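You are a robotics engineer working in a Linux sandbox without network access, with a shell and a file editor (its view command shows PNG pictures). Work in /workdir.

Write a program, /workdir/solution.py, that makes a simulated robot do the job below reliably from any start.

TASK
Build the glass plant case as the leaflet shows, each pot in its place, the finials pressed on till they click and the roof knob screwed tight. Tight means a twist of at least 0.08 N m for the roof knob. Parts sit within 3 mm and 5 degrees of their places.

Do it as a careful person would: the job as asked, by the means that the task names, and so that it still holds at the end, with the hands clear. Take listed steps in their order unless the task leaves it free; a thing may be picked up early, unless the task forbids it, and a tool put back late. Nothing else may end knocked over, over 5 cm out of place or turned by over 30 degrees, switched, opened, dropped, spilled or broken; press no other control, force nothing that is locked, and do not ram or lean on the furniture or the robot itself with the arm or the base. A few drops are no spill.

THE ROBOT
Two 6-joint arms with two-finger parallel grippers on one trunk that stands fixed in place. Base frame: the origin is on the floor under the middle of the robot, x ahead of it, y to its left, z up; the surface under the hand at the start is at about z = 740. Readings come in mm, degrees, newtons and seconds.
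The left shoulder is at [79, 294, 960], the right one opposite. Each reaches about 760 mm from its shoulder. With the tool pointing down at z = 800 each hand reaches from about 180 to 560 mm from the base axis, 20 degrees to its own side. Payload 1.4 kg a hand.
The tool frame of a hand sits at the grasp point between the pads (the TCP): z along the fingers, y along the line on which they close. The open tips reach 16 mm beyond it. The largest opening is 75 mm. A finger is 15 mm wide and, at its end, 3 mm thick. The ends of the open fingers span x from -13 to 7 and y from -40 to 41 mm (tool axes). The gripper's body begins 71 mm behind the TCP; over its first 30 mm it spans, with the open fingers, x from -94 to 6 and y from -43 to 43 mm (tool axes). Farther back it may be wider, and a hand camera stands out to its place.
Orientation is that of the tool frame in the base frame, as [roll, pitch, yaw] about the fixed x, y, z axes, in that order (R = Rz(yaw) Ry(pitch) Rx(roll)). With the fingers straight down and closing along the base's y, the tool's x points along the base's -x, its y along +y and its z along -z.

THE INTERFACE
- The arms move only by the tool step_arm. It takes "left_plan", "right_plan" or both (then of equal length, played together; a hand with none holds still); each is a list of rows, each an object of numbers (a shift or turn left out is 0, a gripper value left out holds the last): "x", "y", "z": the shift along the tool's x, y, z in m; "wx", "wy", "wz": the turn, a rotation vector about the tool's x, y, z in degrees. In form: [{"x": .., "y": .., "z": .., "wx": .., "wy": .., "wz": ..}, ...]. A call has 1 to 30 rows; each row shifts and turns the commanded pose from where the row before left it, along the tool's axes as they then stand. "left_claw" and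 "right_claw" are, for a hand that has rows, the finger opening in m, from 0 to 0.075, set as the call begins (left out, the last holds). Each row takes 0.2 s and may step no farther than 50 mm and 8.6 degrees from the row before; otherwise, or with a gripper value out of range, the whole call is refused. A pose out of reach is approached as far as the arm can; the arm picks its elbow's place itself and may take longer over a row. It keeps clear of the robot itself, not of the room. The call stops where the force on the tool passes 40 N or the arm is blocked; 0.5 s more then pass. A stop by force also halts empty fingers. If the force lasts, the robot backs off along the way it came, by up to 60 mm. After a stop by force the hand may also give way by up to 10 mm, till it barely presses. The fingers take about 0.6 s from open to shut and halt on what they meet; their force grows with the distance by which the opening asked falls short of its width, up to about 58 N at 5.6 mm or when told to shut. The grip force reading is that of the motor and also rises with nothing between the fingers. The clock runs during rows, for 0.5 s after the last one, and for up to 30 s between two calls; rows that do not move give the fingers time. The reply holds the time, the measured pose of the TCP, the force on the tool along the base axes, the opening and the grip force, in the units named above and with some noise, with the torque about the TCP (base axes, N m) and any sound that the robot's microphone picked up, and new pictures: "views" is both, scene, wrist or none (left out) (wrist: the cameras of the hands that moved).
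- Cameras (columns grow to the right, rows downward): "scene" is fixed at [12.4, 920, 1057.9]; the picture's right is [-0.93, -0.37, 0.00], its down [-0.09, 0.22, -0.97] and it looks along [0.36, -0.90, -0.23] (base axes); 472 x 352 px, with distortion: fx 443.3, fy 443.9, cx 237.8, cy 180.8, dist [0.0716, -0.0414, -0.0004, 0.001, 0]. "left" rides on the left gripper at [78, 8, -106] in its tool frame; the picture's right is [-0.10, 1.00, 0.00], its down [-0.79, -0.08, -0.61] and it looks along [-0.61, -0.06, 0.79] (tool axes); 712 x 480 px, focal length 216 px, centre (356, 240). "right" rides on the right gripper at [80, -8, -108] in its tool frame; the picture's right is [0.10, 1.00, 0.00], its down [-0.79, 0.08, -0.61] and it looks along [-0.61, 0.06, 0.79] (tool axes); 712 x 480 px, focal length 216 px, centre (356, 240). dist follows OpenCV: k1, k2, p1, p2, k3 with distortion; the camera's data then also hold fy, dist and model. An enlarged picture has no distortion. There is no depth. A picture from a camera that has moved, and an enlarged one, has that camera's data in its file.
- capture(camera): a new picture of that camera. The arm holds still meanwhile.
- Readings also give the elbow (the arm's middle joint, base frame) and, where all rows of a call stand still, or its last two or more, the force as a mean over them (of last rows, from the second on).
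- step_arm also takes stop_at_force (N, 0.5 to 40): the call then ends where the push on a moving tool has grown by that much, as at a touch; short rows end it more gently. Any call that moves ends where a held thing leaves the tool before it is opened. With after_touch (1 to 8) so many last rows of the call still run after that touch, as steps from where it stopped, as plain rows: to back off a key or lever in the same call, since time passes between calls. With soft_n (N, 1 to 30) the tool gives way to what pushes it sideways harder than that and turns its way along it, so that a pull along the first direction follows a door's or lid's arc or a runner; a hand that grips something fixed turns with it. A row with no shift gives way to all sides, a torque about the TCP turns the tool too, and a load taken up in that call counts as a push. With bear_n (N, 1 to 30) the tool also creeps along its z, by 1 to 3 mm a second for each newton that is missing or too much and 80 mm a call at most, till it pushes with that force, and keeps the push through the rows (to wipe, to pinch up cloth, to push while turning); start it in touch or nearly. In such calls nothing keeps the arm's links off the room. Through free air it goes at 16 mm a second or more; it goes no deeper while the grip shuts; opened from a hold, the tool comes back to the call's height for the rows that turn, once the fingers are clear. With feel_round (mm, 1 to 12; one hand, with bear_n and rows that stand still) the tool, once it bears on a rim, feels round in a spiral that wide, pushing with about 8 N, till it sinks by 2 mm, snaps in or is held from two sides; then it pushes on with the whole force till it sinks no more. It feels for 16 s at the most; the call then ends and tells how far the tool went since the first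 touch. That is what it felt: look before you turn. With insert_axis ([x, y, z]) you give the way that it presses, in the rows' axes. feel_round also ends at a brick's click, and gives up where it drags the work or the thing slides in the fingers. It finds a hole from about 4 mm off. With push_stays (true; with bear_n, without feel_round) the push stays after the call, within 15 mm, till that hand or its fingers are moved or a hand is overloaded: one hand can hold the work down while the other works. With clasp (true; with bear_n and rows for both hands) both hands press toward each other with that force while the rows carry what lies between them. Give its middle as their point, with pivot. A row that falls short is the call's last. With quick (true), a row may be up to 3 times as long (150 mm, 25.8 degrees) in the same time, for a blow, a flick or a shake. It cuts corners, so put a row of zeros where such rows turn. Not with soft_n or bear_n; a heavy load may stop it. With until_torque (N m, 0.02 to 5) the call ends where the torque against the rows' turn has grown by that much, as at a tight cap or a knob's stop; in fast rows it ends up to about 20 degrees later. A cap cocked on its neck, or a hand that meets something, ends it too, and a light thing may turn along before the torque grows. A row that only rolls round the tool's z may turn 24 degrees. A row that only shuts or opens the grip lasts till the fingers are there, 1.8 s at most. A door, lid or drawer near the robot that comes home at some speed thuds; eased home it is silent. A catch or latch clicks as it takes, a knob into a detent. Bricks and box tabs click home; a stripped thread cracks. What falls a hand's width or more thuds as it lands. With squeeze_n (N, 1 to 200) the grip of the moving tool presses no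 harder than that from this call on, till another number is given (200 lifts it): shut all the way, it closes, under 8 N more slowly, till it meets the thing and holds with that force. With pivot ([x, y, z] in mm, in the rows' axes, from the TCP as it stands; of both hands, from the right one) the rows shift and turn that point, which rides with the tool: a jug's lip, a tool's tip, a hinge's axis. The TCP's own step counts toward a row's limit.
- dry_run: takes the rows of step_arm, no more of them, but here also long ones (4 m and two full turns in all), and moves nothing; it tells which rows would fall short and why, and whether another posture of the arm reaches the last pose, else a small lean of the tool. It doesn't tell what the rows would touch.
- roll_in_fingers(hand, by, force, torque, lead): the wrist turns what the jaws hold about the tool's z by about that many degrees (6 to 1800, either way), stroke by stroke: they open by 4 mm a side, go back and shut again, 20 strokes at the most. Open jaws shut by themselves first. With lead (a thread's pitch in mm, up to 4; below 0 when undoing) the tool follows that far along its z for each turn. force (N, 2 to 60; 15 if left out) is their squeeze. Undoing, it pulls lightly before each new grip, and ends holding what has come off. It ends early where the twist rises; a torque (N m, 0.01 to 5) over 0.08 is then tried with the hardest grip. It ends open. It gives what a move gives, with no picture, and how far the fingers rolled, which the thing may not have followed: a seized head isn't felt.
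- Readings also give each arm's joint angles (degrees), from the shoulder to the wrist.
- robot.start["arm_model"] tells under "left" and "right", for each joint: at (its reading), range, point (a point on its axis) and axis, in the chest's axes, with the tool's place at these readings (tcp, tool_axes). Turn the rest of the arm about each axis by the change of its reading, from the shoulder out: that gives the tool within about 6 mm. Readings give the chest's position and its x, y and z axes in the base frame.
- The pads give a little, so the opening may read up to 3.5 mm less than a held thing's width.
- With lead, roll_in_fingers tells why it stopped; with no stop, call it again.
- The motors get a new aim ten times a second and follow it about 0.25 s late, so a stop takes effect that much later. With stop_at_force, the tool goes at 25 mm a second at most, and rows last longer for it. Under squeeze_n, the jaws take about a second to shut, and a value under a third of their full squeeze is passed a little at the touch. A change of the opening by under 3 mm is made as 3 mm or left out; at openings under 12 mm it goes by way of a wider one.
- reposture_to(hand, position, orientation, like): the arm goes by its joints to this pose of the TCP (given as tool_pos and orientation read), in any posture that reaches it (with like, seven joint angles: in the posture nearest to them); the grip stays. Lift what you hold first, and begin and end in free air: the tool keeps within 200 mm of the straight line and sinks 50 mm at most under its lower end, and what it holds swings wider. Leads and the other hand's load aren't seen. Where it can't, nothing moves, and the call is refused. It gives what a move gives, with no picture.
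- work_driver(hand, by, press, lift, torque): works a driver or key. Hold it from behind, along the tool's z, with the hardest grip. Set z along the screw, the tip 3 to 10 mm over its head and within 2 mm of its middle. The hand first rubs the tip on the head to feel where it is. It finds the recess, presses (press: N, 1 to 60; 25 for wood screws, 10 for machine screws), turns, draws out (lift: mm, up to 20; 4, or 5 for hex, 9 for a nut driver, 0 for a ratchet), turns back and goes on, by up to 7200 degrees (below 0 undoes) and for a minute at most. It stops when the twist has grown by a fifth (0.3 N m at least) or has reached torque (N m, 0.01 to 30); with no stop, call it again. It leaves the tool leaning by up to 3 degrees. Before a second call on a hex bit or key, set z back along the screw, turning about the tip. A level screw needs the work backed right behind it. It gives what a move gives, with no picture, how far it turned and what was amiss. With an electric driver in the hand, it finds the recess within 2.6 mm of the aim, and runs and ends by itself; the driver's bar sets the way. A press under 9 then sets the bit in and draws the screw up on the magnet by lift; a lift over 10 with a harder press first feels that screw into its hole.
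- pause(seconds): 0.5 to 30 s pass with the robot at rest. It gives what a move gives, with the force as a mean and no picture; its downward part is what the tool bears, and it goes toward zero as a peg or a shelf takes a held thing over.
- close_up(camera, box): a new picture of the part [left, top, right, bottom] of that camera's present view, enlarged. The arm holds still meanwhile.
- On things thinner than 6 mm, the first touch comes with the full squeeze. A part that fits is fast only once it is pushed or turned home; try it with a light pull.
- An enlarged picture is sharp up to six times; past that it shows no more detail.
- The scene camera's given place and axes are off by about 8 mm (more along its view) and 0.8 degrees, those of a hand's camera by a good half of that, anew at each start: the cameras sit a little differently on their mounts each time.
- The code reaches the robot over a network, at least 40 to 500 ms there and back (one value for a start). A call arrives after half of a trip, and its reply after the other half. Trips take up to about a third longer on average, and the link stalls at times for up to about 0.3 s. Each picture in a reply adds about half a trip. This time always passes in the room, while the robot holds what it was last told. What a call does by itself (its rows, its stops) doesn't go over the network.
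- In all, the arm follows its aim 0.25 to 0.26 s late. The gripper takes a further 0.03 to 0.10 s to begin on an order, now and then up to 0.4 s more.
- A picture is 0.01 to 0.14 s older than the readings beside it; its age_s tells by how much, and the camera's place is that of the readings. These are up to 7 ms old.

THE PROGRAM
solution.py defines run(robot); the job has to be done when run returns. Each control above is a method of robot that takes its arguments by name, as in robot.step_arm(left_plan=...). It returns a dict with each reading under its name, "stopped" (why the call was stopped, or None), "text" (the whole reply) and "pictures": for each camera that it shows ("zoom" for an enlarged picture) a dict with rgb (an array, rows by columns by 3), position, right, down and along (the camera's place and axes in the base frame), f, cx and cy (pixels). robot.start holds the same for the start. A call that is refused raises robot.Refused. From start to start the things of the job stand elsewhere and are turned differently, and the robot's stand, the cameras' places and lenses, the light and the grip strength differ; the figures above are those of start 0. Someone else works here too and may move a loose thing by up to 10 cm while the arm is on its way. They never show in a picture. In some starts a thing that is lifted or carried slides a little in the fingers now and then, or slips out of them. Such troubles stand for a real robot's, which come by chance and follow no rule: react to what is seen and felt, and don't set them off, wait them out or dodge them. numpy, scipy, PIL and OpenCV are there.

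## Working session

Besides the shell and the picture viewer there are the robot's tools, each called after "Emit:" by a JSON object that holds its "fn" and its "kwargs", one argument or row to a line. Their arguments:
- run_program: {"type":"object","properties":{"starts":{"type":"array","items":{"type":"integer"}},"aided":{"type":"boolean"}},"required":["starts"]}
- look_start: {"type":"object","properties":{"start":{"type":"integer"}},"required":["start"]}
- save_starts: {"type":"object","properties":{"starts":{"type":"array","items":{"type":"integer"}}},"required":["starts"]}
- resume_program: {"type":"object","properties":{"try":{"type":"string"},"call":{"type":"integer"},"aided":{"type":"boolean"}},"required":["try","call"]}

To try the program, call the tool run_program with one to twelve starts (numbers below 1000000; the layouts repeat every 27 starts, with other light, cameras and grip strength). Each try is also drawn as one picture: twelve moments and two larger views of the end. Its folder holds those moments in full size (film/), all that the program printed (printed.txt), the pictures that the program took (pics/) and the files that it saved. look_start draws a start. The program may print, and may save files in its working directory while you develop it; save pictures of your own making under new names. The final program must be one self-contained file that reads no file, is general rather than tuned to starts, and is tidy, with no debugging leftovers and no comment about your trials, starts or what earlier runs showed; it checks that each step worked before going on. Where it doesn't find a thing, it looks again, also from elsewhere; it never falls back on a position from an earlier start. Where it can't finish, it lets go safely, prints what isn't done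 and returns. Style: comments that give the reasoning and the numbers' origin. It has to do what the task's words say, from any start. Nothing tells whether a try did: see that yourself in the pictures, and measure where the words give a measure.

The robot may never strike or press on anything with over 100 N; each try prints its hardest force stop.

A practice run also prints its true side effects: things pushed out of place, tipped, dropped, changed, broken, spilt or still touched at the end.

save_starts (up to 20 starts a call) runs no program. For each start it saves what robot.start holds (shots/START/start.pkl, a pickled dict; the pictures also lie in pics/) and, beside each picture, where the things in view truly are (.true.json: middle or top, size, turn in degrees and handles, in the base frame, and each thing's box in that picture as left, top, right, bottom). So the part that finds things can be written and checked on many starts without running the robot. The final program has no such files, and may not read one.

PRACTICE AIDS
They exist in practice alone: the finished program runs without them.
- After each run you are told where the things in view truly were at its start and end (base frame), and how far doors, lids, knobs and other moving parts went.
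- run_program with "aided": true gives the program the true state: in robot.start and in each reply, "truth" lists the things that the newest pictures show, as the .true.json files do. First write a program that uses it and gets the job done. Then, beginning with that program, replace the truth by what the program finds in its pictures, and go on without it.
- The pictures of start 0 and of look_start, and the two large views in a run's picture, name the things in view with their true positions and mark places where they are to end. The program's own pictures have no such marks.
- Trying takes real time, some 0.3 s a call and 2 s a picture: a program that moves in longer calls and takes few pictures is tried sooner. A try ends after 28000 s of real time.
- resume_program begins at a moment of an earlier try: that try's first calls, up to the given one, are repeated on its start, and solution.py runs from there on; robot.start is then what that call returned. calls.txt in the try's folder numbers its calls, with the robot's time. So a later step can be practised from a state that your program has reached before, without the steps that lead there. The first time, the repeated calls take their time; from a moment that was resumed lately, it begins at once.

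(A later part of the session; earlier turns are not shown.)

```bash
cd /workdir; cat dev/src/40_vision.py dev/src/42_search.py dev/src/45_calib.py
```

```text
# ---------------------------------------------------------------------------------------------
# Seeing: a part is found by laying its edges on the edges of a picture
# ---------------------------------------------------------------------------------------------

DIRECTIONS = 8  # edge directions told apart in the coarse search


class View:
    """One picture, with the camera's pose and the solids that may stand in its way."""

    def __init__(self, picture, pose, blockers=()):
        self.rgb = picture["rgb"]
        self.f = picture["f"]
        self.centre = np.array([picture["cx"], picture["cy"]]) - 0.5  # pixel 0 spans 0 to 1
        self.size = np.array(self.rgb.shape[1::-1])
        self.pose, self.eye = pose, pose[:3, 3]
        self.blockers = np.reshape(blockers, (-1, PLANES, 4))
        # The root evens out the contrast between dark and light parts.
        smooth = cv2.GaussianBlur(16 * np.sqrt(self.rgb.astype(np.float32) + 8), (0, 0), 0.9)
        self.dx = cv2.Sobel(smooth, -1, 1, 0, scale=0.125)
        self.dy = cv2.Sobel(smooth, -1, 0, 1, scale=0.125)
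        # Most pixels show no edge, so the median gradient is the camera's grain.
        grain = np.median(np.sqrt((self.dx[::4, ::4] ** 2 + self.dy[::4, ::4] ** 2).sum(-1)))
        self.faint = max(2.2 * grain, 1.5)
        self.distances = self.distance_maps()

    def distance_maps(self):
        """For each direction, the pixels to the nearest edge that runs about that way."""
        dx, dy = (np.int16(8 * d) for d in (self.dx, self.dy))
        is_edge = cv2.Canny(dx, dy, 8 * self.faint, 14 * self.faint, L2gradient=True) > 0
        rows, columns = np.nonzero(is_edge)
        gx, gy = self.dx[rows, columns], self.dy[rows, columns]
        angle = 0.5 * np.arctan2(2 * (gx * gy).sum(1), (gx * gx - gy * gy).sum(1)) + np.pi / 2
        maps = []
        for k in range(DIRECTIONS):
            off = (angle / np.pi * DIRECTIONS - k + DIRECTIONS / 2) % DIRECTIONS
            near = np.abs(off - DIRECTIONS / 2) < 0.95
            image = np.ones(is_edge.shape, np.uint8)
            image[rows[near], columns[near]] = 0
            maps.append(cv2.distanceTransform(image, cv2.DIST_L2, 3))
        return np.minimum(maps, 1e3).astype(np.float16)

    def behind(self, solids):
        """The same view, with more that may stand in its way."""
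        other = copy.copy(self)
        other.blockers = np.concatenate([self.blockers, solids])
        return other

    def pixels(self, points):
        """Pixels of points in the camera's frame."""
        return points[..., :2] / np.maximum(points[..., 2:], 1e-3) * self.f + self.centre

    def inside(self, pixels, border=3):
        return ((pixels > border) & (pixels < self.size - 1 - border)).all(-1)

    def shows(self, points):
        """Which points are in the picture and not hidden. The blockers are grown a little, since
        they are only known to a millimetre or so."""
        local = apply(inverse(self.pose), points)
        shown = self.inside(self.pixels(local)) & (local[:, 2] > 20)
        shown[shown] = ~hidden(self.blockers, self.eye, points[shown], 0.8)
        return shown

    def colours(self, points):
        """The shares of red, green and blue at those of the points that the picture shows."""
        shown = self.shows(points)
        columns, rows = self.pixels(apply(inverse(self.pose), points[shown])).round().astype(int).T
        rgb = self.rgb[rows, columns] + 6.0  # so that black counts as grey
        return shown, rgb / rgb.sum(1, keepdims=True)

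    def trace(self, T, edges):
        """Camera coordinates, pixels and picture directions of the edges of a part at T."""
        seen_from = inverse(self.pose) @ T
        points = apply(seen_from, edges[:, :3])
        along = edges[:, 3:] @ np.swapaxes(seen_from[..., :3, :3], -1, -2)
        across = along[..., :2] * points[..., 2:] - points[..., :2] * along[..., 2:]
        return points, self.pixels(points), across

    def edge_distance(self, pixels, directions):
        angle = np.arctan2(directions[..., 1], directions[..., 0])
        k = np.round(angle / np.pi * DIRECTIONS).astype(int) % DIRECTIONS
        at = np.clip(pixels + 0.5, 0, self.size - 1).astype(int)
        return self.distances[k, at[..., 1], at[..., 0]].astype(np.float32)

    def edge_offsets(self, pixels, normals, reach):
        """For each sample, the sub-pixel way along its normal to the likeliest edge, and whether
        there is one."""
        steps = np.arange(-reach - 1, reach + 1.1, 0.5)
        at = (pixels[:, None] + steps[:, None] * normals[:, None]).astype(np.float32)
        dx, dy = (cv2.remap(d, at, None, cv2.INTER_CUBIC) for d in (self.dx, self.dy))
        nx, ny = normals[:, 0, None, None], normals[:, 1, None, None]
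        across, along = norm(dx * nx + dy * ny, axis=2), norm(dx * ny - dy * nx, axis=2)
        before, here, after = across[:, :-2], across[:, 1:-1], across[:, 2:]
        peak = (here >= before) & (here > after) & (here > self.faint) & (here > 1.7 * along[:, 1:-1])
        liking = peak * here / (here + 3 * self.faint) * np.exp(-1.5 * (steps[1:-1] / reach) ** 2)
        row, best = np.arange(len(pixels)), liking.argmax(1)
        a, b, c = before[row, best], here[row, best], after[row, best]
        return steps[best + 1] + 0.25 * (a - c) / np.minimum(a - 2 * b + c, -1e-6), peak[row, best]


def visible_edges(shape, T, view):
    """The edge samples of a shape at T which this view should show."""
    edges = shape.edges_from(place_of(inverse(T), view.eye))
    points, _, across = view.trace(T, edges)
    edges = edges[norm(across, axis=1) > 0.2 * points[:, 2]]  # not those seen end on
    return edges[view.shows(apply(T, edges[:, :3]))]


def doubt_about(T, frame, spreads):
    """Columns of small motions of the pose T, in its own axes, for independent shifts along and
    turns about the axes of another frame."""
    relative = inverse(T) @ frame
    R, p = relative[:3, :3], relative[:3, 3]
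    columns = np.zeros((6, 6))
    columns[:3, :3] = columns[3:, 3:] = R
    columns[:3, 3:] = np.radians(np.cross(p, R.T).T)
    return columns * spreads


def support(view, poses, edges, slack):
    """For each pose, the share of the samples that have an edge within about `slack` mm."""
    points, pixels, across = view.trace(poses, edges)
    allowed = np.maximum(slack * view.f / np.maximum(points[..., 2], 20), 1.8)
    near = np.maximum(1 - (view.edge_distance(pixels, across) / allowed) ** 2, 0)
    return np.where(view.inside(pixels) & (points[..., 2] > 20), near, 0.2).mean(-1)


def thinned(rows, count):
    return rows[np.linspace(0, len(rows) - 1, min(count, len(rows))).astype(int)]


def edge_slopes(view, T, edges):
    """Pixels and normals of edge samples, and how a small motion of T moves them along the normal."""
    points, pixels, across = view.trace(T, edges)
    normals = unit(np.c_[-across[:, 1], across[:, 0]])
    pull = np.c_[normals, -(normals * points[:, :2]).sum(1) / points[:, 2]] * view.f / points[:, 2:]
    pull = pull @ view.pose[:3, :3].T @ T[:3, :3]
    return pixels, normals, np.c_[pull, np.radians(np.cross(edges[:, :3], pull))]


def settle_roughly(shape, guess, root, views):
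    """Random search with a shrinking tolerance, so that no nearby wrong edge holds the fit.
    A pose is guess @ from_vector(root @ u), with u of unit spread. Gives the best few u."""
    sets = [(view, thinned(visible_edges(shape, guess, view), 110)) for view in views]
    sets = [(view, edges) for view, edges in sets if len(edges) > 5]
    if not sets:
        return np.zeros((1, 6))
    moves = np.vstack([edge_slopes(view, guess, edges)[2] @ root * view.trace(guess, edges)[0][:, 2:]
                       / view.f for view, edges in sets])  # mm per unit of u
    stiffness = moves.T @ moves / len(moves)
    slack = max(0.6 * np.sqrt(np.trace(stiffness)), 0.6)
    rng = np.random.default_rng(0)
    u = np.vstack([np.zeros(6), 1.2 * rng.standard_normal((900, 6))])
    while True:
        poses = guess @ from_vector(u @ root.T)
        score = sum(len(edges) * support(view, poses, edges, slack) for view, edges in sets)
        u = u[np.argsort(0.004 * (u ** 2).sum(1) - score / len(moves))]
        if slack <= 0.6:
            return u[:1]
        slack = max(0.55 * slack, 0.6)
        step = np.linalg.cholesky(np.linalg.inv(8 * stiffness / slack ** 2 + 3 * np.eye(6)))
        u = np.vstack([u[:25], np.repeat(u[:25], 16, 0) + rng.standard_normal((400, 6)) @ step.T])


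class Fit:
    """A fitted pose. `share` of the visible edge samples (`count` of them) lie on picture edges;
    `information` is what the pictures alone tell about the pose, `spread` what doubt is left."""

    def __init__(self, pose, share=0.0, count=0, information=None, spread=None, surprise=0.0):
        self.pose, self.share, self.count = pose, share, count
        self.information, self.spread, self.surprise = information, spread, surprise

    def good(self, share=0.5, count=25):
        return self.share >= share and self.count >= count and self.surprise < 5


def fit_pose(shape, guess, doubt, views, rough=True):
    """The pose near `guess` at which the shape's edges lie best on the views' edges. The columns
    of `doubt` say how the guess may be wrong."""
    root = np.linalg.cholesky(doubt @ doubt.T + 1e-6 * np.eye(6))
    u = settle_roughly(shape, guess, root, views)[0] if rough else np.zeros(6)
    for reach in (5, 3.5, 2.5, 2):
        T = guess @ from_vector(root @ u)
        matches, total = [], 0
        for view in views:
            edges = visible_edges(shape, T, view)
            if len(edges):
                pixels, normals, _ = edge_slopes(view, T, edges)
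                offsets, found = view.edge_offsets(pixels, normals, reach)
                matches.append((view, edges[found], (pixels + offsets[:, None] * normals)[found]))
                total += len(edges)
        if sum(len(edges) for _, edges, _ in matches) < 6:
            return Fit(guess)
        for _ in range(3):
            T = guess @ from_vector(root @ u)
            misses, slopes = [], []
            for view, edges, targets in matches:
                pixels, normals, slope = edge_slopes(view, T, edges)
                misses.append(((pixels - targets) * normals).sum(1))
                slopes.append(slope)
            miss, slope = np.concatenate(misses), np.vstack(slopes)
            # Neighbouring samples err together, so each counts as good to only 1.2 pixels.
            weight = 1 / (1 + (miss / (0.3 * reach)) ** 2) / 1.2 ** 2
            information = slope.T @ (slope * weight[:, None])
            stiffness = root.T @ information @ root + np.eye(6)
            u = u - np.linalg.solve(stiffness, root.T @ slope.T @ (weight * miss) + u)
    count = int((np.abs(miss) < 1.1).sum())
    spread = np.sqrt(np.diag(root @ np.linalg.inv(stiffness) @ root.T))
    return Fit(guess @ from_vector(root @ u), count / total, count, information, spread, norm(u))


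def plan_edges(shape, stance):
    """Sparse edges for the coarse search: what shows from above, at a few heights only."""
    edges = moved_edges(stance, shape.edges_from(place_of(inverse(stance), (0, 0, 600))))
    edges[:, 2] = 6 * np.round(edges[:, 2] / 6)
    return thinned(edges[np.isin(edges[:, 2], thinned(np.sort(edges[:, 2]), 9))], 70)


def outline_colours(shape, T, view):
    """The colours just inside and just outside the outline of a turned shape."""
    eye = place_of(inverse(T), view.eye)
    edges = shape.turned.outline(eye)
    inwards = unit(np.cross(edges[:, 3:], edges[:, :3] - eye))
    inwards *= np.sign((inwards * (shape.middle - edges[:, :3])).sum(1, keepdims=True))
    return [view.colours(apply(T, edges[:, :3] + depth * inwards))[1] for depth in (2.0, -3.0)]


class Search:
    """Maps of a part of the table, made from some views, in which things are looked for."""

    CELL = 4.0

    def __init__(self, views, slack=5.0, middle=(470, 40), half=(370, 680)):
        self.views, self.slack = views, slack
        steps = [np.arange(m - h, m + h, self.CELL) for m, h in zip(middle, half)]
        self.cells = np.stack(np.meshgrid(*steps, [TABLE], indexing="ij"), -1)[:, :, 0]
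        self.size = self.cells.shape[:2]
        self.levels, self.edge_maps = {}, {}

    def level(self, z):
        """For each view, the cells that it shows at this height, and where it shows them."""
        if z not in self.levels:
            self.levels[z] = []
            for view in self.views:
                cells = self.cells.reshape(-1, 3) + (0, 0, z)
                shown = np.flatnonzero(view.shows(cells))
                points = apply(inverse(view.pose), cells[shown]).astype(np.float32)
                allowed = np.maximum(self.slack * view.f / norm(points, axis=1), 1.8)
                self.levels[z].append((view, shown, points, view.pixels(points), allowed))
        return self.levels[z]

    def edge_map(self, z, heading, slope):
        """For each cell, how near to it the views show an edge of this height and direction."""
        total = np.full(np.prod(self.size), 0.02, np.float32)  # an unseen cell counts a little
        weight = np.full(len(total), 0.1, np.float32)
        for view, shown, points, pixels, allowed in self.level(z):
            along = (turn(Z_AXIS, heading) @ turn(Y_AXIS, -slope))[:3, 0] @ view.pose[:3, :3]
            across = along[:2] * points[:, 2:] - points[:, :2] * along[2]
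            total[shown] += np.maximum(1 - (view.edge_distance(pixels, across) / allowed) ** 2, 0)
            weight[shown] += 1
        return (total / weight).reshape(self.size)

    def places(self, edges, yaws, count, liking=1.0):
        """The best few distinct poses on the table for a set of edges."""
        peaks, step = [], 180 / DIRECTIONS
        for yaw in yaws:
            score = np.zeros(self.size, np.float32)
            for x, y, z, *along in moved_edges(turn(Z_AXIS, yaw), edges):
                dx, dy, dz = np.multiply(along, -1 if along[2] < 0 else 1)
                slope = 30 * round(np.degrees(np.arcsin(min(dz, 1))) / 30)
                heading = step * round(np.degrees(np.arctan2(dy, dx)) / step)
                heading = 0 if slope == 90 else heading % (360 if slope else 180)
                (i0, i1), (j0, j1) = ((max(k, 0), n + min(k, 0)) for k, n in
                                      zip((round(x / self.CELL), round(y / self.CELL)), self.size))
                key = (round(z), heading, slope)
                if key not in self.edge_maps:
                    self.edge_maps[key] = self.edge_map(*key)
                if i0 < i1 and j0 < j1:
                    rows, columns = (slice(n - b, n - a) for n, a, b in zip(self.size, (i0, j0), (i1, j1)))
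                    score[rows, columns] += self.edge_maps[key][i0:i1, j0:j1]
            score *= liking
            score[score < cv2.dilate(score, np.ones((7, 7)))] = 0
            for index in np.argpartition(-score, count, axis=None)[:count]:
                peaks.append((score.flat[index], *self.cells.reshape(-1, 3)[index, :2], yaw))
        chosen = []
        for score, x, y, yaw in sorted(peaks, reverse=True):
            turns = [abs(wrapped(yaw - c)) for a, b, c in chosen if np.hypot(x - a, y - b) < 16]
            if score > 0 and len(chosen) < count and len(turns) < 3 and min(turns, default=90) > 20:
                chosen.append((x, y, yaw))
        return [flat_pose(x, y, TABLE, yaw) for x, y, yaw in chosen]

    def colour_maps(self, z):
        """For each view, the colour of each cell at this height; NaN where it isn't shown."""
        maps = np.full((len(self.views), np.prod(self.size), 3), np.nan, np.float32)
        for colours, view in zip(maps, self.views):
            shown, found = view.colours(self.cells.reshape(-1, 3) + (0, 0, z))
            colours[shown] = found
        return maps.reshape(-1, *self.size, 3)

    def brass(self, z):
        """How much yellower than its surroundings each cell is at this height."""
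        maps = self.colour_maps(z)
        yellow = np.minimum(maps[..., 0], 1.25 * maps[..., 1]) - maps[..., 2]
        mean = np.nansum(yellow, 0) / np.maximum(np.isfinite(yellow).sum(0), 1)
        mean = mean.astype(np.float32)
        # Opening with a square wider than a finial or the knob leaves only their surroundings.
        around = cv2.morphologyEx(mean, cv2.MORPH_OPEN, np.ones((11, 11)))
        return cv2.GaussianBlur(mean - around, (0, 0), 1.0)

    def mat(self):
        """The corners of the work mat, anticlockwise. Its colour is the commonest on the table."""
        maps = self.colour_maps(0)
        middle = (np.abs(self.cells[..., :2] - (480, 50)) < (170, 350)).all(-1)
        plain = np.zeros(self.size, np.uint8)
        for colours in maps:
            if np.isfinite(colours[middle]).sum() > 6000:
                plain |= norm(colours - np.nanmedian(colours[middle], 0), axis=-1) < 0.03
        _, labels, stats, _ = cv2.connectedComponentsWithStats(cv2.erode(plain, np.ones((3, 3))))
        largest = 1 + stats[1:, cv2.CC_STAT_AREA].argmax()
        return cv2.convexHull(self.cells[labels == largest][:, :2].astype(np.float32))[:, 0].astype(float)


class Calibration:
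    """Fits both arms' errors, and the plinth's place, to what the hands' cameras have seen."""

    def __init__(self, models):
        self.models = models
        self.sightings = {hand: [] for hand in models}
        self.fingers = {hand: [] for hand in models}
        self.plinth = shift(z=TABLE)

    @staticmethod
    def whitener(fit, floor):
        """Turns a miss of the fitted pose into units of its doubt."""
        doubt = np.linalg.inv(fit.information + 1e-4 * np.eye(6)) + floor @ floor.T
        return np.linalg.inv(np.linalg.cholesky(doubt))

    def add_fingers(self, hand, view, fit):
        self.fingers[hand].append((inverse(view.pose) @ fit.pose, self.whitener(fit, 0.1 * np.eye(6))))

    def add_sighting(self, hand, q, view, fit):
        if not any(self.sightings.values()):
            self.plinth = flat_pose(*fit.pose[:2, 3], TABLE, yaw_of(fit.pose))
        # The model leaves about half a millimetre and 0.15 degrees unexplained at the tool.
        floor = doubt_about(fit.pose, self.models[hand].true_pose(q), [0.5, 0.5, 0.5, 0.15, 0.15, 0.15])
        self.sightings[hand].append((q, inverse(view.pose) @ fit.pose, self.whitener(fit, floor)))

    def misses(self, hand, errors):
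        model = self.models[hand]
        model.errors = errors
        out = [errors / model.SPREAD]
        for seen, whitener in self.fingers[hand]:
            out.append(whitener @ to_vector(model.mount() @ seen))
        if self.sightings[hand]:
            q, seen, whiteners = map(np.array, zip(*self.sightings[hand]))
            found = model.true_pose(q) @ model.mount() @ seen
            miss = (whiteners @ to_vector(inverse(found) @ self.plinth)[..., None])[..., 0]
            # A sighting that disagrees with the rest (a false fit, a plinth that moved) fades out.
            out.append((miss / (1 + (miss ** 2).sum(1, keepdims=True) / 25) ** 0.35).ravel())
        return np.concatenate(out)

    def solve(self):
        def misses(x):
            self.plinth = flat_pose(x[0], x[1], TABLE, x[2])
            return np.concatenate([self.misses(*pair) for pair in zip(self.models, x[3:].reshape(2, -1))])

        start = np.concatenate([self.plinth[:2, 3], [yaw_of(self.plinth)]]
                               + [model.errors for model in self.models.values()])
        misses(least_squares(misses, start, x_scale="jac", ftol=1e-3, max_nfev=12).x)
```

```bash
cd /workdir; cat dev/src/50_arm.py dev/src/60_bench.py
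```

```text
# ---------------------------------------------------------------------------------------------
# Moving and looking with one arm
# ---------------------------------------------------------------------------------------------

class Trouble(Exception):
    """A step did not work out."""


def camera_pose(picture):
    T = shift(*picture["position"])
    axes = np.array([picture["right"], picture["down"], picture["along"]]).T
    T[:3, :3] = Rotation.from_matrix(axes).as_matrix()
    return T


class Arm:
    """Poses given to and by this class are true poses; joint angles are readings."""

    def __init__(self, robot, hand):
        self.robot, self.hand = robot, hand
        self.side = 1 if hand == "left" else -1
        self.kin = Kinematics(robot.start["arm_model"][hand], np.array(robot.start["chest position"]))
        self.held_width = 0.0  # what the fingers read when they closed on their load
        self.clicked = False
        self.note(robot.start)
        mount = inverse(self.kin.forward(self.q)) @ camera_pose(robot.start["pictures"][hand])
        self.model = ArmModel(self.kin, mount)
        self.aim = self.kin.forward(self.q)  # the commanded pose, in the readings' terms
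        self.parked = False

    def note(self, reply):
        read = shift(*reply[self.hand + "_tool_pos"])
        read[:3, :3] = Rotation.from_euler("xyz", reply[self.hand + "_orientation"], degrees=True).as_matrix()
        self.q = self.kin.joints_for(read)
        self.width = reply[self.hand + "_width"]
        self.force = np.array(reply[self.hand + "_ft_force"])
        self.twist = reply[self.hand + "_ft_torque"][2]
        self.clicked |= any(sound in reply["text"] for sound in ("snap", "click"))
        self.reply = reply

    def resync(self):
        """After the robot has changed the command by itself, that is taken to be where the tool is."""
        self.aim = self.kin.forward(self.q)

    @property
    def slipped(self):
        return self.width < max(self.held_width - 5, self.held_width / 2)

    @property
    def pose(self):
        return self.model.true_pose(self.q)

    def joints_for(self, T):
        return self.model.joints_for(T)

    def play(self, rows, opening=None, **options):
        """Sends rows of (shift in mm, turn in degrees). Says whether the robot stopped them."""
        keys = ("x", "y", "z", "wx", "wy", "wz")
        plan = [dict(zip(keys, map(float, np.multiply(row, [1e-3] * 3 + [1] * 3)))) for row in rows]
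        if opening is not None:
            options[self.hand + "_claw"] = float(np.clip(opening, 0, 75)) / 1000
        for first in range(0, len(plan), 30):
            self.note(self.robot.step_arm(**{self.hand + "_plan": plan[first:first + 30]}, **options))
            if self.reply["stopped"]:
                self.resync()
                break
        else:
            self.aim = functools.reduce(np.matmul, from_vector(rows), self.aim)
        if self.slipped:
            raise Trouble("the %s hand lost its load" % self.hand)
        return bool(self.reply["stopped"])

    def follow(self, postures, stride=40.0, wait=0, **options):
        """Passes through these postures, at up to `stride` mm a row, easing in and out, after
        `wait` rows at rest."""
        corners = np.vstack([self.kin.joints_for(self.aim), postures])
        fine = np.vstack([np.linspace(a, b, 12, endpoint=False) for a, b in zip(corners, corners[1:])]
                         + [corners[-1:]])
        poses = self.kin.forward(fine)
        distance, angle = gap(poses[:-1], poses[1:])
        way = np.r_[0, np.cumsum(np.maximum(distance, 5.5 * angle))] / stride
        count = int(np.ceil(way[-1] + 1.0)) if way[-1] > 0.3 else 1
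        speeds = np.minimum(np.minimum(np.arange(count), np.arange(count)[::-1]) / 2 + 0.5, 1)
        marks = np.r_[0, np.cumsum(speeds)] / speeds.sum() * way[-1]
        poses = self.kin.forward(np.transpose([np.interp(marks, way, joint) for joint in fine.T]))
        rows = np.pad(to_vector(inverse(poses[:-1]) @ poses[1:]), ((wait, 1), (0, 0)))
        return self.play(rows, **options)

    @property
    def aimed(self):
        """Where the tool would be if nothing held it back."""
        return self.model.true_pose(self.kin.joints_for(self.aim))

    @property
    def lag(self):
        """How far the tool is held above its command."""
        return self.pose[2, 3] - self.aimed[2, 3]

    def slide(self, *goals, stride=25.0, **options):
        """Moves the command straight to each goal in turn."""
        poses = [between(A, B, np.linspace(0, 1, 2 + int(gap(A, B)[0] / 12))[1:])
                 for A, B in zip((self.aimed, *goals), goals)]
        return self.follow(self.joints_for(np.concatenate(poses)), stride, **options)

    def nudge(self, goal, point, share, down=0.0):
        """Changes the command by a share of what the tool lacks to the goal, turning about a point
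        of the tool frame, and takes it `down` besides."""
        here = shift(*place_of(self.pose, point))
        miss = to_vector(inverse(here) @ goal @ inverse(self.pose) @ here)
        return self.slide(raised(here @ from_vector(share * miss) @ inverse(here) @ self.aimed, -down), stride=12)

    def settle(self, goal, points=((0, 0, 0),), within=0.6):
        """Brings some points of the tool frame to where they are at the goal. The joints stick and
        then slip by about a millimetre, so each correction takes only part of the miss."""
        for _ in range(5):
            if norm((apply(goal, points) - apply(self.pose, points)) * [1, 1, 0.5], axis=1).max() < within:
                break
            self.nudge(goal, np.mean(points, 0), 0.7)

    def set_fingers(self, opening, **options):
        self.play([np.zeros(6)], opening, **options)

    def picture(self, box):
        return self.robot.close_up(camera=self.hand, box=[float(side) for side in box])["pictures"]["zoom"]

    def view(self, point=None, radius=0.0, box=None):
        """A new picture: whole, or enlarged to a box of pixels or to `radius` mm round a point."""
        whole = self.robot.start["pictures"][self.hand]
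        size = np.array(whole["rgb"].shape[1::-1], float)
        if point is not None:
            seen = place_of(inverse(self.pose @ self.model.mount()), point)
            depth = max(seen[2], 30)
            half = size / 2 * np.clip(2 * radius * whole["f"] / depth / size[1], 1 / 6, 1)
            middle = np.clip(seen[:2] / depth * whole["f"] + size / 2, half, size - half)
            box = (*(middle - half), *(middle + half))
        picture = self.picture(box or (0, 0, *size))
        return View(picture, self.pose @ self.model.mount(), hand_solids(self.width) @ inverse(self.pose))


# ---------------------------------------------------------------------------------------------
# What stands on the table, and how the arms get about without touching it
# ---------------------------------------------------------------------------------------------

NOWHERE = shift(z=-2000)  # where a thing is kept while its place is not known


class Thing:
    """A part or a holder. Its pose is kept relative to `base`: a holder, the plinth or an arm."""

    def __init__(self, name, kind, local=NOWHERE, base=None):
        self.name, self.kind, self.shape = name, kind, kind.shape
        self.local, self.base = local, base

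    @property
    def pose(self):
        return self.base.pose @ self.local if self.base else self.local

    @property
    def middle(self):
        return place_of(self.pose, self.shape.middle)

    @property
    def lost(self):
        return self.pose[2, 3] < 0

    def put(self, pose, base=None):
        self.base = base
        self.local = inverse(base.pose) @ pose if base else pose

    def lay(self, seen):
        """Notes that it lies on the table, in the stance nearest to how it was seen."""
        stance = min(self.kind.stances, key=lambda stance: abs(lean_of(stance) - lean_of(seen)))
        yaw = bearing(seen[:, 2]) if lean_of(stance) > 45 else yaw_of(seen)
        foot = place_of(seen, self.shape.middle) - place_of(turn(Z_AXIS, yaw) @ stance, self.shape.middle)
        self.put(flat_pose(foot[0], foot[1], TABLE, yaw) @ stance)


class Bench:
    # The table (set low, since fingertips must come close to it), the arms' platform with their
    # feet and its mast, and a ceiling below what the mast carries.
    FIXED = [box(0, 2000, -2000, 2000, 0, TABLE - 3), box(-300, 176, -420, 420, 780, 850),
             block(55, 55, 850, 1010, 68, 300), block(55, 55, 850, 1010, 68, -300),
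             block(50, 50, 850, 2000, -50), block(2000, 2000, 1400, 2000)]
    PACE = np.array([7, 7, 6, 4, 4, 2.5])  # about how many mm the hand moves per degree of a joint

    def __init__(self, robot):
        self.arms = [Arm(robot, "left"), Arm(robot, "right")]
        self.things = []
        self.barred = []  # further room that is kept out of

    def add(self, *details):
        self.things.append(Thing(*details))
        return self.things[-1]

    def carried(self, arm):
        return next((thing for thing in self.things if thing.base is arm), None)

    def family(self, thing):
        return [thing] + [other for other in self.things if other.base is thing]

    def solids(self, without=()):
        things = [thing for thing in self.things if thing not in without and not thing.lost]
        return np.concatenate([np.array(self.FIXED + self.barred)]
                              + [thing.shape.solids @ inverse(thing.pose) for thing in things])

    def blockers(self, without=()):
        """The solids that may hide one thing behind another."""
        things = [thing for thing in self.things if thing not in without and not thing.lost]
        return np.concatenate([self.FIXED[1:]] + [thing.shape.opaque @ inverse(thing.pose) for thing in things])

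    def clearance(self, arm, q, width, solids, load=None):
        """For each posture, the least room between these solids and the hand, the forearm and a
        load (points in the tool frame), or between the hand and its own upper arm."""
        q = np.reshape(q, (-1, 6))
        if len(q) > 60:
            return np.concatenate([self.clearance(arm, some, width, solids, load)
                                   for some in np.array_split(q, 2)])
        spheres = hand_spheres(round(width), tuple(arm.model.given_mount[:3, 3]))
        if load is not None:
            spheres = np.vstack([spheres, np.c_[load, np.zeros(len(load))]])
        centres = apply(arm.model.true_pose(q), spheres[:, :3])
        links, points = arm.kin.links(q + arm.model.joint_errors(q)), arm.kin.points
        shoulder, elbow, fourth = (place_of(links[j], points[j])[:, None] for j in (1, 2, 3))
        motor = place_of(links[3], points[4] - (46, 0, 0))[:, None]  # that of joint 5 stands out
        forearm = np.hstack([motor, fourth + np.linspace(0, 0.7, 4)[:, None] * (elbow - fourth)])
        along = np.clip(((centres - shoulder) * unit(elbow - shoulder)).sum(-1, keepdims=True), 0, 264)
        own = norm(centres - shoulder - along * unit(elbow - shoulder), axis=-1) - 36
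        solids = np.concatenate([solids, [block(70, 70, 850, 1300, 75, -315 * arm.side)]])  # the parked arm
        room = np.minimum(depth_outside(solids, centres), own) - spheres[:, 3]
        return np.minimum(room.min(1), depth_outside(solids, forearm).min(1) - 44)

    @staticmethod
    def stopovers(arm, ends):
        """Postures that a way between two others is likely to need."""
        back = np.array([0, -1, 0, 1, 0, 0])  # this raises the wrist at any reach and keeps its pitch
        sides = []
        for q in ends:
            tool = arm.model.true_pose(q)
            near = arm.joints_for(np.concatenate([raised(tool, [40, 90, 150]), tool @ shift(z=[-50, -100])]))
            sides.append(np.vstack([q + np.outer(range(4, 45, 5), back), near, near + 10 * back, near + 20 * back]))
        # Turning the hand while it is drawn in or stretched out gets it round things that it can't
        # pass over.
        rng = np.random.default_rng(0)
        first, last = (rng.choice(side, 130) for side in sides)
        middles = first + rng.uniform(0, 1, first.shape) * (last - first)
        middles += rng.uniform(-1, 1, first.shape) * [10, 8, 25, 25, 15, 15]
        return np.clip(np.vstack([*sides, middles]), *(arm.kin.limits + [3, -3]).T)

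    def route(self, arm, goal, width):
        """Postures that lead to the goal with room to spare, or None. It is the shortest way in a
        net of stopovers, whose links are only checked when they are about to be used."""
        held = self.carried(arm)
        solids = self.solids([held])
        load = apply(held.local, held.shape.hull) if held else None
        ends = np.array([arm.q, goal])
        room = self.clearance(arm, ends, width, solids, load)
        if room[1] < -2 or arm.kin.slack(goal) < -1:
            return None

        def apart(a, b):
            return norm((a[:, None] - b) * self.PACE, axis=-1)

        def spare(q):
            # A moving arm cuts corners by a centimetre, so the room must grow away from the ends.
            wanted = np.minimum((room + 0.06 * apart(q, ends)).min(1), 14) - 1
            return self.clearance(arm, q, width, solids, load) - wanted

        @functools.cache
        def spare_between(a, b):
            return spare(np.linspace(nodes[a], nodes[b], 3 + int(lengths[a, b] / 20))).min()

        nodes = self.stopovers(arm, ends)
        nodes = np.vstack([ends, nodes[(arm.kin.slack(nodes) > -5) & (spare(nodes) > -2)]])
        lengths = apart(nodes, nodes)
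        for allowance in (0, 5):
            costs = lengths + 25
            for _ in range(400):
                before = dijkstra(costs, indices=1, return_predecessors=True)[1]
                way = [0]
                while way[-1] not in (1, -9999):
                    way.append(before[way[-1]])
                if way[-1] != 1:
                    break
                blocked = [(a, b) for a, b in zip(way, way[1:]) if spare_between(a, b) < -allowance]
                if not blocked:
                    return nodes[way[1:]]
                for a, b in blocked:
                    costs[a, b] = costs[b, a] = np.inf
        return None

    def go(self, arm, *choices, opening=None):
        if gap(arm.pose, arm.aimed)[0] > 6:
            arm.resync()
        ways = (self.route(arm, arm.joints_for(tool), opening or arm.width) for tool in choices[:6])
        way = next((way for way in ways if way is not None), None)
        if way is None:
            raise Trouble("no free way for the %s arm" % arm.hand)
        arm.parked = False
        if arm.follow(way, 36 if self.carried(arm) else 46, opening=opening):
            raise Trouble("the %s arm was stopped: %s" % (arm.hand, arm.reply["stopped"]))

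    def park(self, arm):
        """Out to its own side, where the other arm never comes."""
        if not arm.parked:
            self.go(arm, pointing((225, 510 * arm.side, 1010), 50 * arm.side))
            arm.parked = True

    def travel(self, arm, *choices, opening=None):
        """Goes to the first of these tool poses that there is a way to."""
        for other in self.arms:
            if other is not arm:
                self.park(other)
        self.go(arm, *choices, opening=opening)

    def viewpoints(self, arm, point, distance, without=()):
        """Tool poses that the arm can take with a point about this far off in the clear part of
        its camera's view, the camera's places, and a cost for each."""
        turned, tilt, side, back = combinations(range(-90, 91, 30), range(-15, 61, 15), (-25, 0, 25),
                                                np.array([1, 1.35, 1.8, 2.4]) * (distance - 120))
        # The point is put 20 degrees off the fingers' line, where they hide least.
        tools = (pointing(point, bearing(point[:2] - arm.kin.base), tilt, side) @ turn(Z_AXIS, -turned)
                 @ shift(0.36 * (back + 108) - 80, 0, -back))
        q = arm.joints_for(tools)
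        keep = np.flatnonzero(arm.kin.slack(q) > 4)
        keep = keep[self.clearance(arm, q[keep], arm.width, self.solids([self.carried(arm)])) > 16]
        eyes = place_of(tools[keep], arm.model.given_mount[:3, 3])
        slant = np.degrees(np.arccos(unit(eyes - point)[:, 2]))
        blockers = self.blockers(without)
        blocked = sum(hidden(blockers, point + (9 * a, 9 * b, 0), eyes, 2) for a, b in CORNERS)
        return tools[keep], eyes, norm(eyes - point, axis=1) / distance + (slant / 60) ** 2 + 0.5 * blocked
```

```bash
cd /workdir; cat dev/src/65_survey.py
```

```text
# ---------------------------------------------------------------------------------------------
# Finding the things
# ---------------------------------------------------------------------------------------------

def table_doubt(T, view, slid, unsure=1.3, spun=None):
    """How a thing may be off: slid over the table by so many mm and spun by so many degrees, and
    seen from a camera whose pose is good to about `unsure` mm and 0.3 times as many degrees."""
    spun = 0.7 * slid if spun is None else spun
    return np.hstack([doubt_about(T, shift(*T[:3, 3]), [slid, slid, 0.7, 0, 0, spun]),
                      doubt_about(T, view.pose, unsure * np.array([1, 1, 1, 0.3, 0.3, 0.3]))])


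def as_one(things):
    return Group([(thing.shape, inverse(things[0].pose) @ thing.pose) for thing in things])


class Survey(Bench):
    # Tool places (x, y, heading, tilt) from which the left hand sees its half of the table.
    SWEEP = ((300, 95, -25, 0), (370, 100, -20, 30), (300, 330, 0, 0), (400, 310, 0, 30),
             (290, 480, 15, 10), (380, 470, 0, 30))

    def __init__(self, robot):
        super().__init__(robot)
        self.calibration = Calibration({arm.hand: arm.model for arm in self.arms})
        self.mat = None
        self.eyes = []  # from where it has looked in vain
        self.plinth = self.add("plinth", PLINTH)
        self.rack, self.stand = self.add("pane rack", RACK), self.add("post stand", STAND)
        self.easel, self.frame = self.add("leaflet", EASEL), self.add("frame", FRAME)
        self.roof, self.grid = self.add("roof", ROOF), self.add("grid", GRID)
        self.knob = self.add("knob", KNOB)
        self.pots = [self.add("pot", POT) for _ in range(4)]
        self.finials = [self.add("finial", FINIAL) for _ in range(4)]
        self.posts = [self.add("post", POST, shift(x, 0, 5), self.stand) for x in (-69, -23, 23, 69)]
        self.panes = [self.add("pane", SHORT_PANE if y < 0 else LONG_PANE, shift(0, y, 5), self.rack)
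                      for y in (-54, -18, 18, 54)]

    def sight_fingers(self, arm):
        """The fingers are a known shape at a known place in the tool frame: they tell how the
        camera truly sits."""
        for opening in (25, 75):
            arm.set_fingers(opening)
            view = View(arm.picture((236, 160, 476, 322)), arm.model.mount())
            doubt = doubt_about(np.eye(4), view.pose, ArmModel.SPREAD[ArmModel.MOUNT])
            fit = fit_pose(finger_shape(arm.width), np.eye(4), doubt, [view])
            if fit.good():
                self.calibration.add_fingers(arm.hand, view, fit)
        self.calibration.solve()

    def first_sight(self, arm):
        """Finds the plinth while the arm's readings may still be 6 degrees off."""
        shape = PLINTH.shape
        for y, tilt in ((40, 12), (130, 25), (-60, 12), (220, 15), (-30, 30)):
            self.travel(arm, pointing((310, y + 30 * arm.side, 990), -25 * arm.side, tilt))
            view = arm.view()
            search = Search([view], 9, (450, 50), (330, 420))
            guesses = search.places(plan_edges(shape, np.eye(4)), range(0, 180, 5), 12)
            fits = [fit_pose(shape, T, table_doubt(T, view, 4, 8), [view]) for T in guesses]
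            for fit in sorted(fits, key=lambda fit: -fit.share):
                if not fit.good(0.6, 200):
                    continue
                # The top frame has nearly the same outline, only lower.
                T = raised(fit.pose, 7)
                if fit.share > fit_pose(FRAME.shape, T, table_doubt(T, view, 8, 8), [view]).share:
                    return view, fit
        raise Trouble("the plinth was not found")

    def calibrate(self, arm):
        """Looks at the plinth from postures as unlike as may be, and fits the arm's errors, till
        the pictures come out as foreseen."""
        plinth = self.plinth
        self.sight_fingers(arm)
        view, fit = self.first_sight(arm)
        if not plinth.lost and abs(wrapped(yaw_of(fit.pose) - yaw_of(plinth.pose))) > 90:
            T = fit.pose @ turn(Z_AXIS, 180)
            fit = fit_pose(plinth.shape, T, table_doubt(T, view, 4, 8), [view], rough=False)
        used, foreseen = [], 0
        while len(used) < 12:
            if fit.good(0.55, 100):
                foreseen = foreseen + 1 if gap(fit.pose, plinth.pose)[0] < 4 else 0
                self.calibration.add_sighting(arm.hand, arm.q, view, fit)
                self.calibration.solve()
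                plinth.put(self.calibration.plinth)
            used.append(arm.q)
            if len(used) >= 6 and foreseen >= 2:
                return
            tools, _, cost = self.viewpoints(arm, plinth.middle, 290, [plinth])
            unlike = norm((arm.joints_for(tools)[:, None] - used) * [1, 1, 1, 1, 1.5, 0.6], axis=2).min(1)
            self.travel(arm, *tools[np.argsort(cost - unlike / 40)])
            view = arm.view(plinth.middle, 135)
            for unsure in (3, 7, 14):
                fit = fit_pose(plinth.shape, plinth.pose, table_doubt(plinth.pose, view, 1, unsure), [view])
                if fit.good(0.55, 100):
                    break
        raise Trouble("the %s arm's pictures do not agree with its readings" % arm.hand)

    def sweep(self, arm):
        arm.set_fingers(0)
        views = []
        for x, y, heading, tilt in self.SWEEP:
            self.travel(arm, pointing((x, y * arm.side, 1005), heading * arm.side, tilt))
            views.append(arm.view(box=(166, 4, 546, 260)))  # the part above the fingers
        return views

    def look_at(self, point, radius, without=(), arms=None, like=None):
        """A picture of a point from a good place, not far from the posture `like` if one is given,
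        and not from where it has looked in vain."""
        options = []
        for arm in arms or self.arms:
            tools, eyes, cost = self.viewpoints(arm, point, max(240, 150 + radius), without)
            way = norm((arm.joints_for(tools) - (arm.q if like is None else like)) * self.PACE, axis=1)
            cost += way / 700 + 0.2 * arm.parked + sum(np.exp(-norm(eyes - eye, axis=1) / 90) for eye in self.eyes)
            if len(cost):
                options.append((cost.min(), arm.side, arm, tools[np.argsort(cost)]))
        if not options:
            raise Trouble("there is no place to look from")
        _, _, arm, tools = min(options)
        self.travel(arm, *tools)
        return arm.view(point, radius)

    def on_mat(self, points):
        """How far points lie inside the mat's outline."""
        corners = self.mat
        inwards = unit((np.roll(corners, -1, 0) - corners) @ [[0, 1], [-1, 0]])
        return (points[..., :2] @ inwards.T - (corners * inwards).sum(1)).min(-1)

    def judge(self, thing, guess, views, spun):
        """Fits a thing and what it holds in the two views that should show most of it. Gives a
        merit (true ones reach 0.6 to 0.95), the pose and the colour within its outline."""
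        family = self.family(thing)
        shape, blockers = as_one(family), self.blockers(family)
        views = [view.behind(blockers) for view in views if view.shows(apply(guess, thing.shape.hull)).any()]
        views.sort(key=lambda view: -len(visible_edges(thing.shape, guess, view))
                   * (view.f / norm(view.eye - guess[:3, 3])) ** 1.5)
        fits = [fit_pose(shape, guess, table_doubt(guess, view, 4, spun=spun), [view]) for view in views[:2]]
        if not fits:
            return 0.0, guess, None
        merit = np.mean([max(fit.share * min(fit.count / 20, 1) - 0.008 * fit.surprise ** 2, 0) for fit in fits])
        colour = None
        if thing.kind.fold == 24:
            inside, outside = outline_colours(thing.shape, fits[0].pose, views[0])
            colour = np.median(inside, 0) if len(inside) else np.zeros(3)
            if thing.kind.brass:
                merit *= np.clip(1.5 - 5 * norm(colour - BRASS), 0.3, 1)
        return merit, fits[0].pose, colour

    def guesses(self, thing, search, stances, count):
        """Where the search's views may show such a thing, best first."""
        kind, guesses = thing.kind, [(0.0, NOWHERE, None)]
        taken = depth_outside(self.solids()[len(self.FIXED + self.barred):], search.cells + (0, 0, 12)) < 5
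        liking = (self.on_mat(search.cells) > -75) & ~taken
        if kind.brass:
            liking = liking * (np.clip(search.brass(9), 0, 0.15) + 0.02)
        step = int(np.clip(300 / thing.shape.radius, 2, 15))  # so that no edge is skipped by over 5 mm
        for stance in stances:
            lopsided = lean_of(stance) > 45 or self.family(thing)[1:]
            yaws = range(0, 360 if lopsided else 360 // kind.fold, step)
            if kind is EASEL:  # it faces the robot from behind the work
                liking &= (search.cells[..., 0] > self.plinth.pose[0, 3] + 70)
                liking &= (search.cells[..., 0] < self.mat[:, 0].min() + 540)
                yaws = range(-30, 31, step)
            for T in search.places(plan_edges(as_one(self.family(thing)), stance), yaws, count, liking):
                guesses.append(self.judge(thing, T @ stance, search.views, step))
        return sorted(guesses, key=lambda guess: -guess[0])

    def find(self, things, search, stances):
        """Finds those of these alike things that are lost. A doubtful guess gets a close look."""
        missing = [thing for thing in things if thing.lost]
        kind, vain = things[0].kind, []
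        for merit, pose, colour in self.guesses(missing[0], search, stances, 5 + len(missing) * (8 if kind.brass else 3)):
            middle = place_of(pose, kind.shape.middle)
            if not missing or merit < 0.3 or len(vain) > 3:
                break
            if any(norm(middle - other) < 14 for other in vain + [thing.middle for thing in self.things]):
                continue
            if merit < 0.7 and kind is not EASEL:
                view = self.look_at(middle, kind.shape.radius + 55).behind(self.blockers())
                closer = Search([view], 4, middle[:2], [kind.shape.radius + 30] * 2)
                merit, pose, colour = self.guesses(missing[0], closer, stances, 4)[0]
            if merit > 0.45:
                missing[0].colour = colour
                missing.pop(0).lay(pose)
            else:
                vain.append(middle)
        return not missing

    def look_for(self, things, near, stances=None, spots=99):
        """Looks where the things were, from two sides, and then all over the mat."""
        low, high = self.mat.min(0), self.mat.max(0)
        grid = combinations(np.arange(low[0] + 70, 790, 170), np.linspace(low[1] + 70, high[1] - 70, 6)).T
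        self.eyes = []
        for x, y in ([near[:2]] * 2 + sorted(grid, key=lambda spot: norm(spot - near[:2])))[:spots]:
            try:
                view = self.look_at(np.array([x, y, TABLE + 10]), 110 + things[0].shape.radius)
                search = Search([view.behind(self.blockers())], 5, (x, y), (260, 260))
                if self.find(things, search, stances or things[0].kind.stances):
                    self.eyes = []
                    return True
                self.eyes = [view.eye]
            except Trouble:
                continue
        return False

    def survey(self):
        # Nothing of the kit stands higher than the posts, except the leaflet at the back.
        self.barred = [box(0, 2000, -2000, 2000, 0, 900), box(600, 2000, -2000, 2000, 0, 1100)]
        for arm in self.arms:
            self.calibrate(arm)
        search = Search([view.behind(self.blockers()) for arm in self.arms[::-1] for view in self.sweep(arm)])
        self.mat = search.mat()
        for things in ([self.rack], [self.stand], [self.easel], [self.frame], [self.roof], [self.grid],
                       self.pots, [self.knob], self.finials):
            usual = things[0].kind.stances[:1]
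            if not self.find(things, search, usual) and things[0] is not self.easel:
                known = [thing.middle for thing in things if not thing.lost] or [self.plinth.middle]
                # A finial or the knob may be hidden for now, and is looked for again in its turn.
                if not self.look_for(things, np.mean(known, 0), usual) and not things[0].kind.brass:
                    raise Trouble("a %s was not found" % things[0].name)
        self.name_pots()
        # Other work lies beside the mat, none of it higher than a pot.
        across = np.concatenate([self.mat[:, 1]] + [apply(thing.pose, thing.shape.hull)[:, 1] + side
                                                    for thing in self.things if not thing.lost for side in (20, -20)])
        self.barred = [box(0, 2000, across.max() + 25, 2000, 0, TABLE + 70),
                       box(0, 2000, across.min() - 25, -2000, 0, TABLE + 70)]

    def name_pots(self):
        """Shares out the four colours so that they fit best, which a colour cast does not upset."""
        names = min(itertools.permutations(POT_COLOURS), key=lambda names: sum(
            norm(pot.colour - POT_COLOURS[name]) ** 2 for pot, name in zip(self.pots, names)))
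        for pot, name in zip(self.pots, names):
            pot.name = name + " pot"
```

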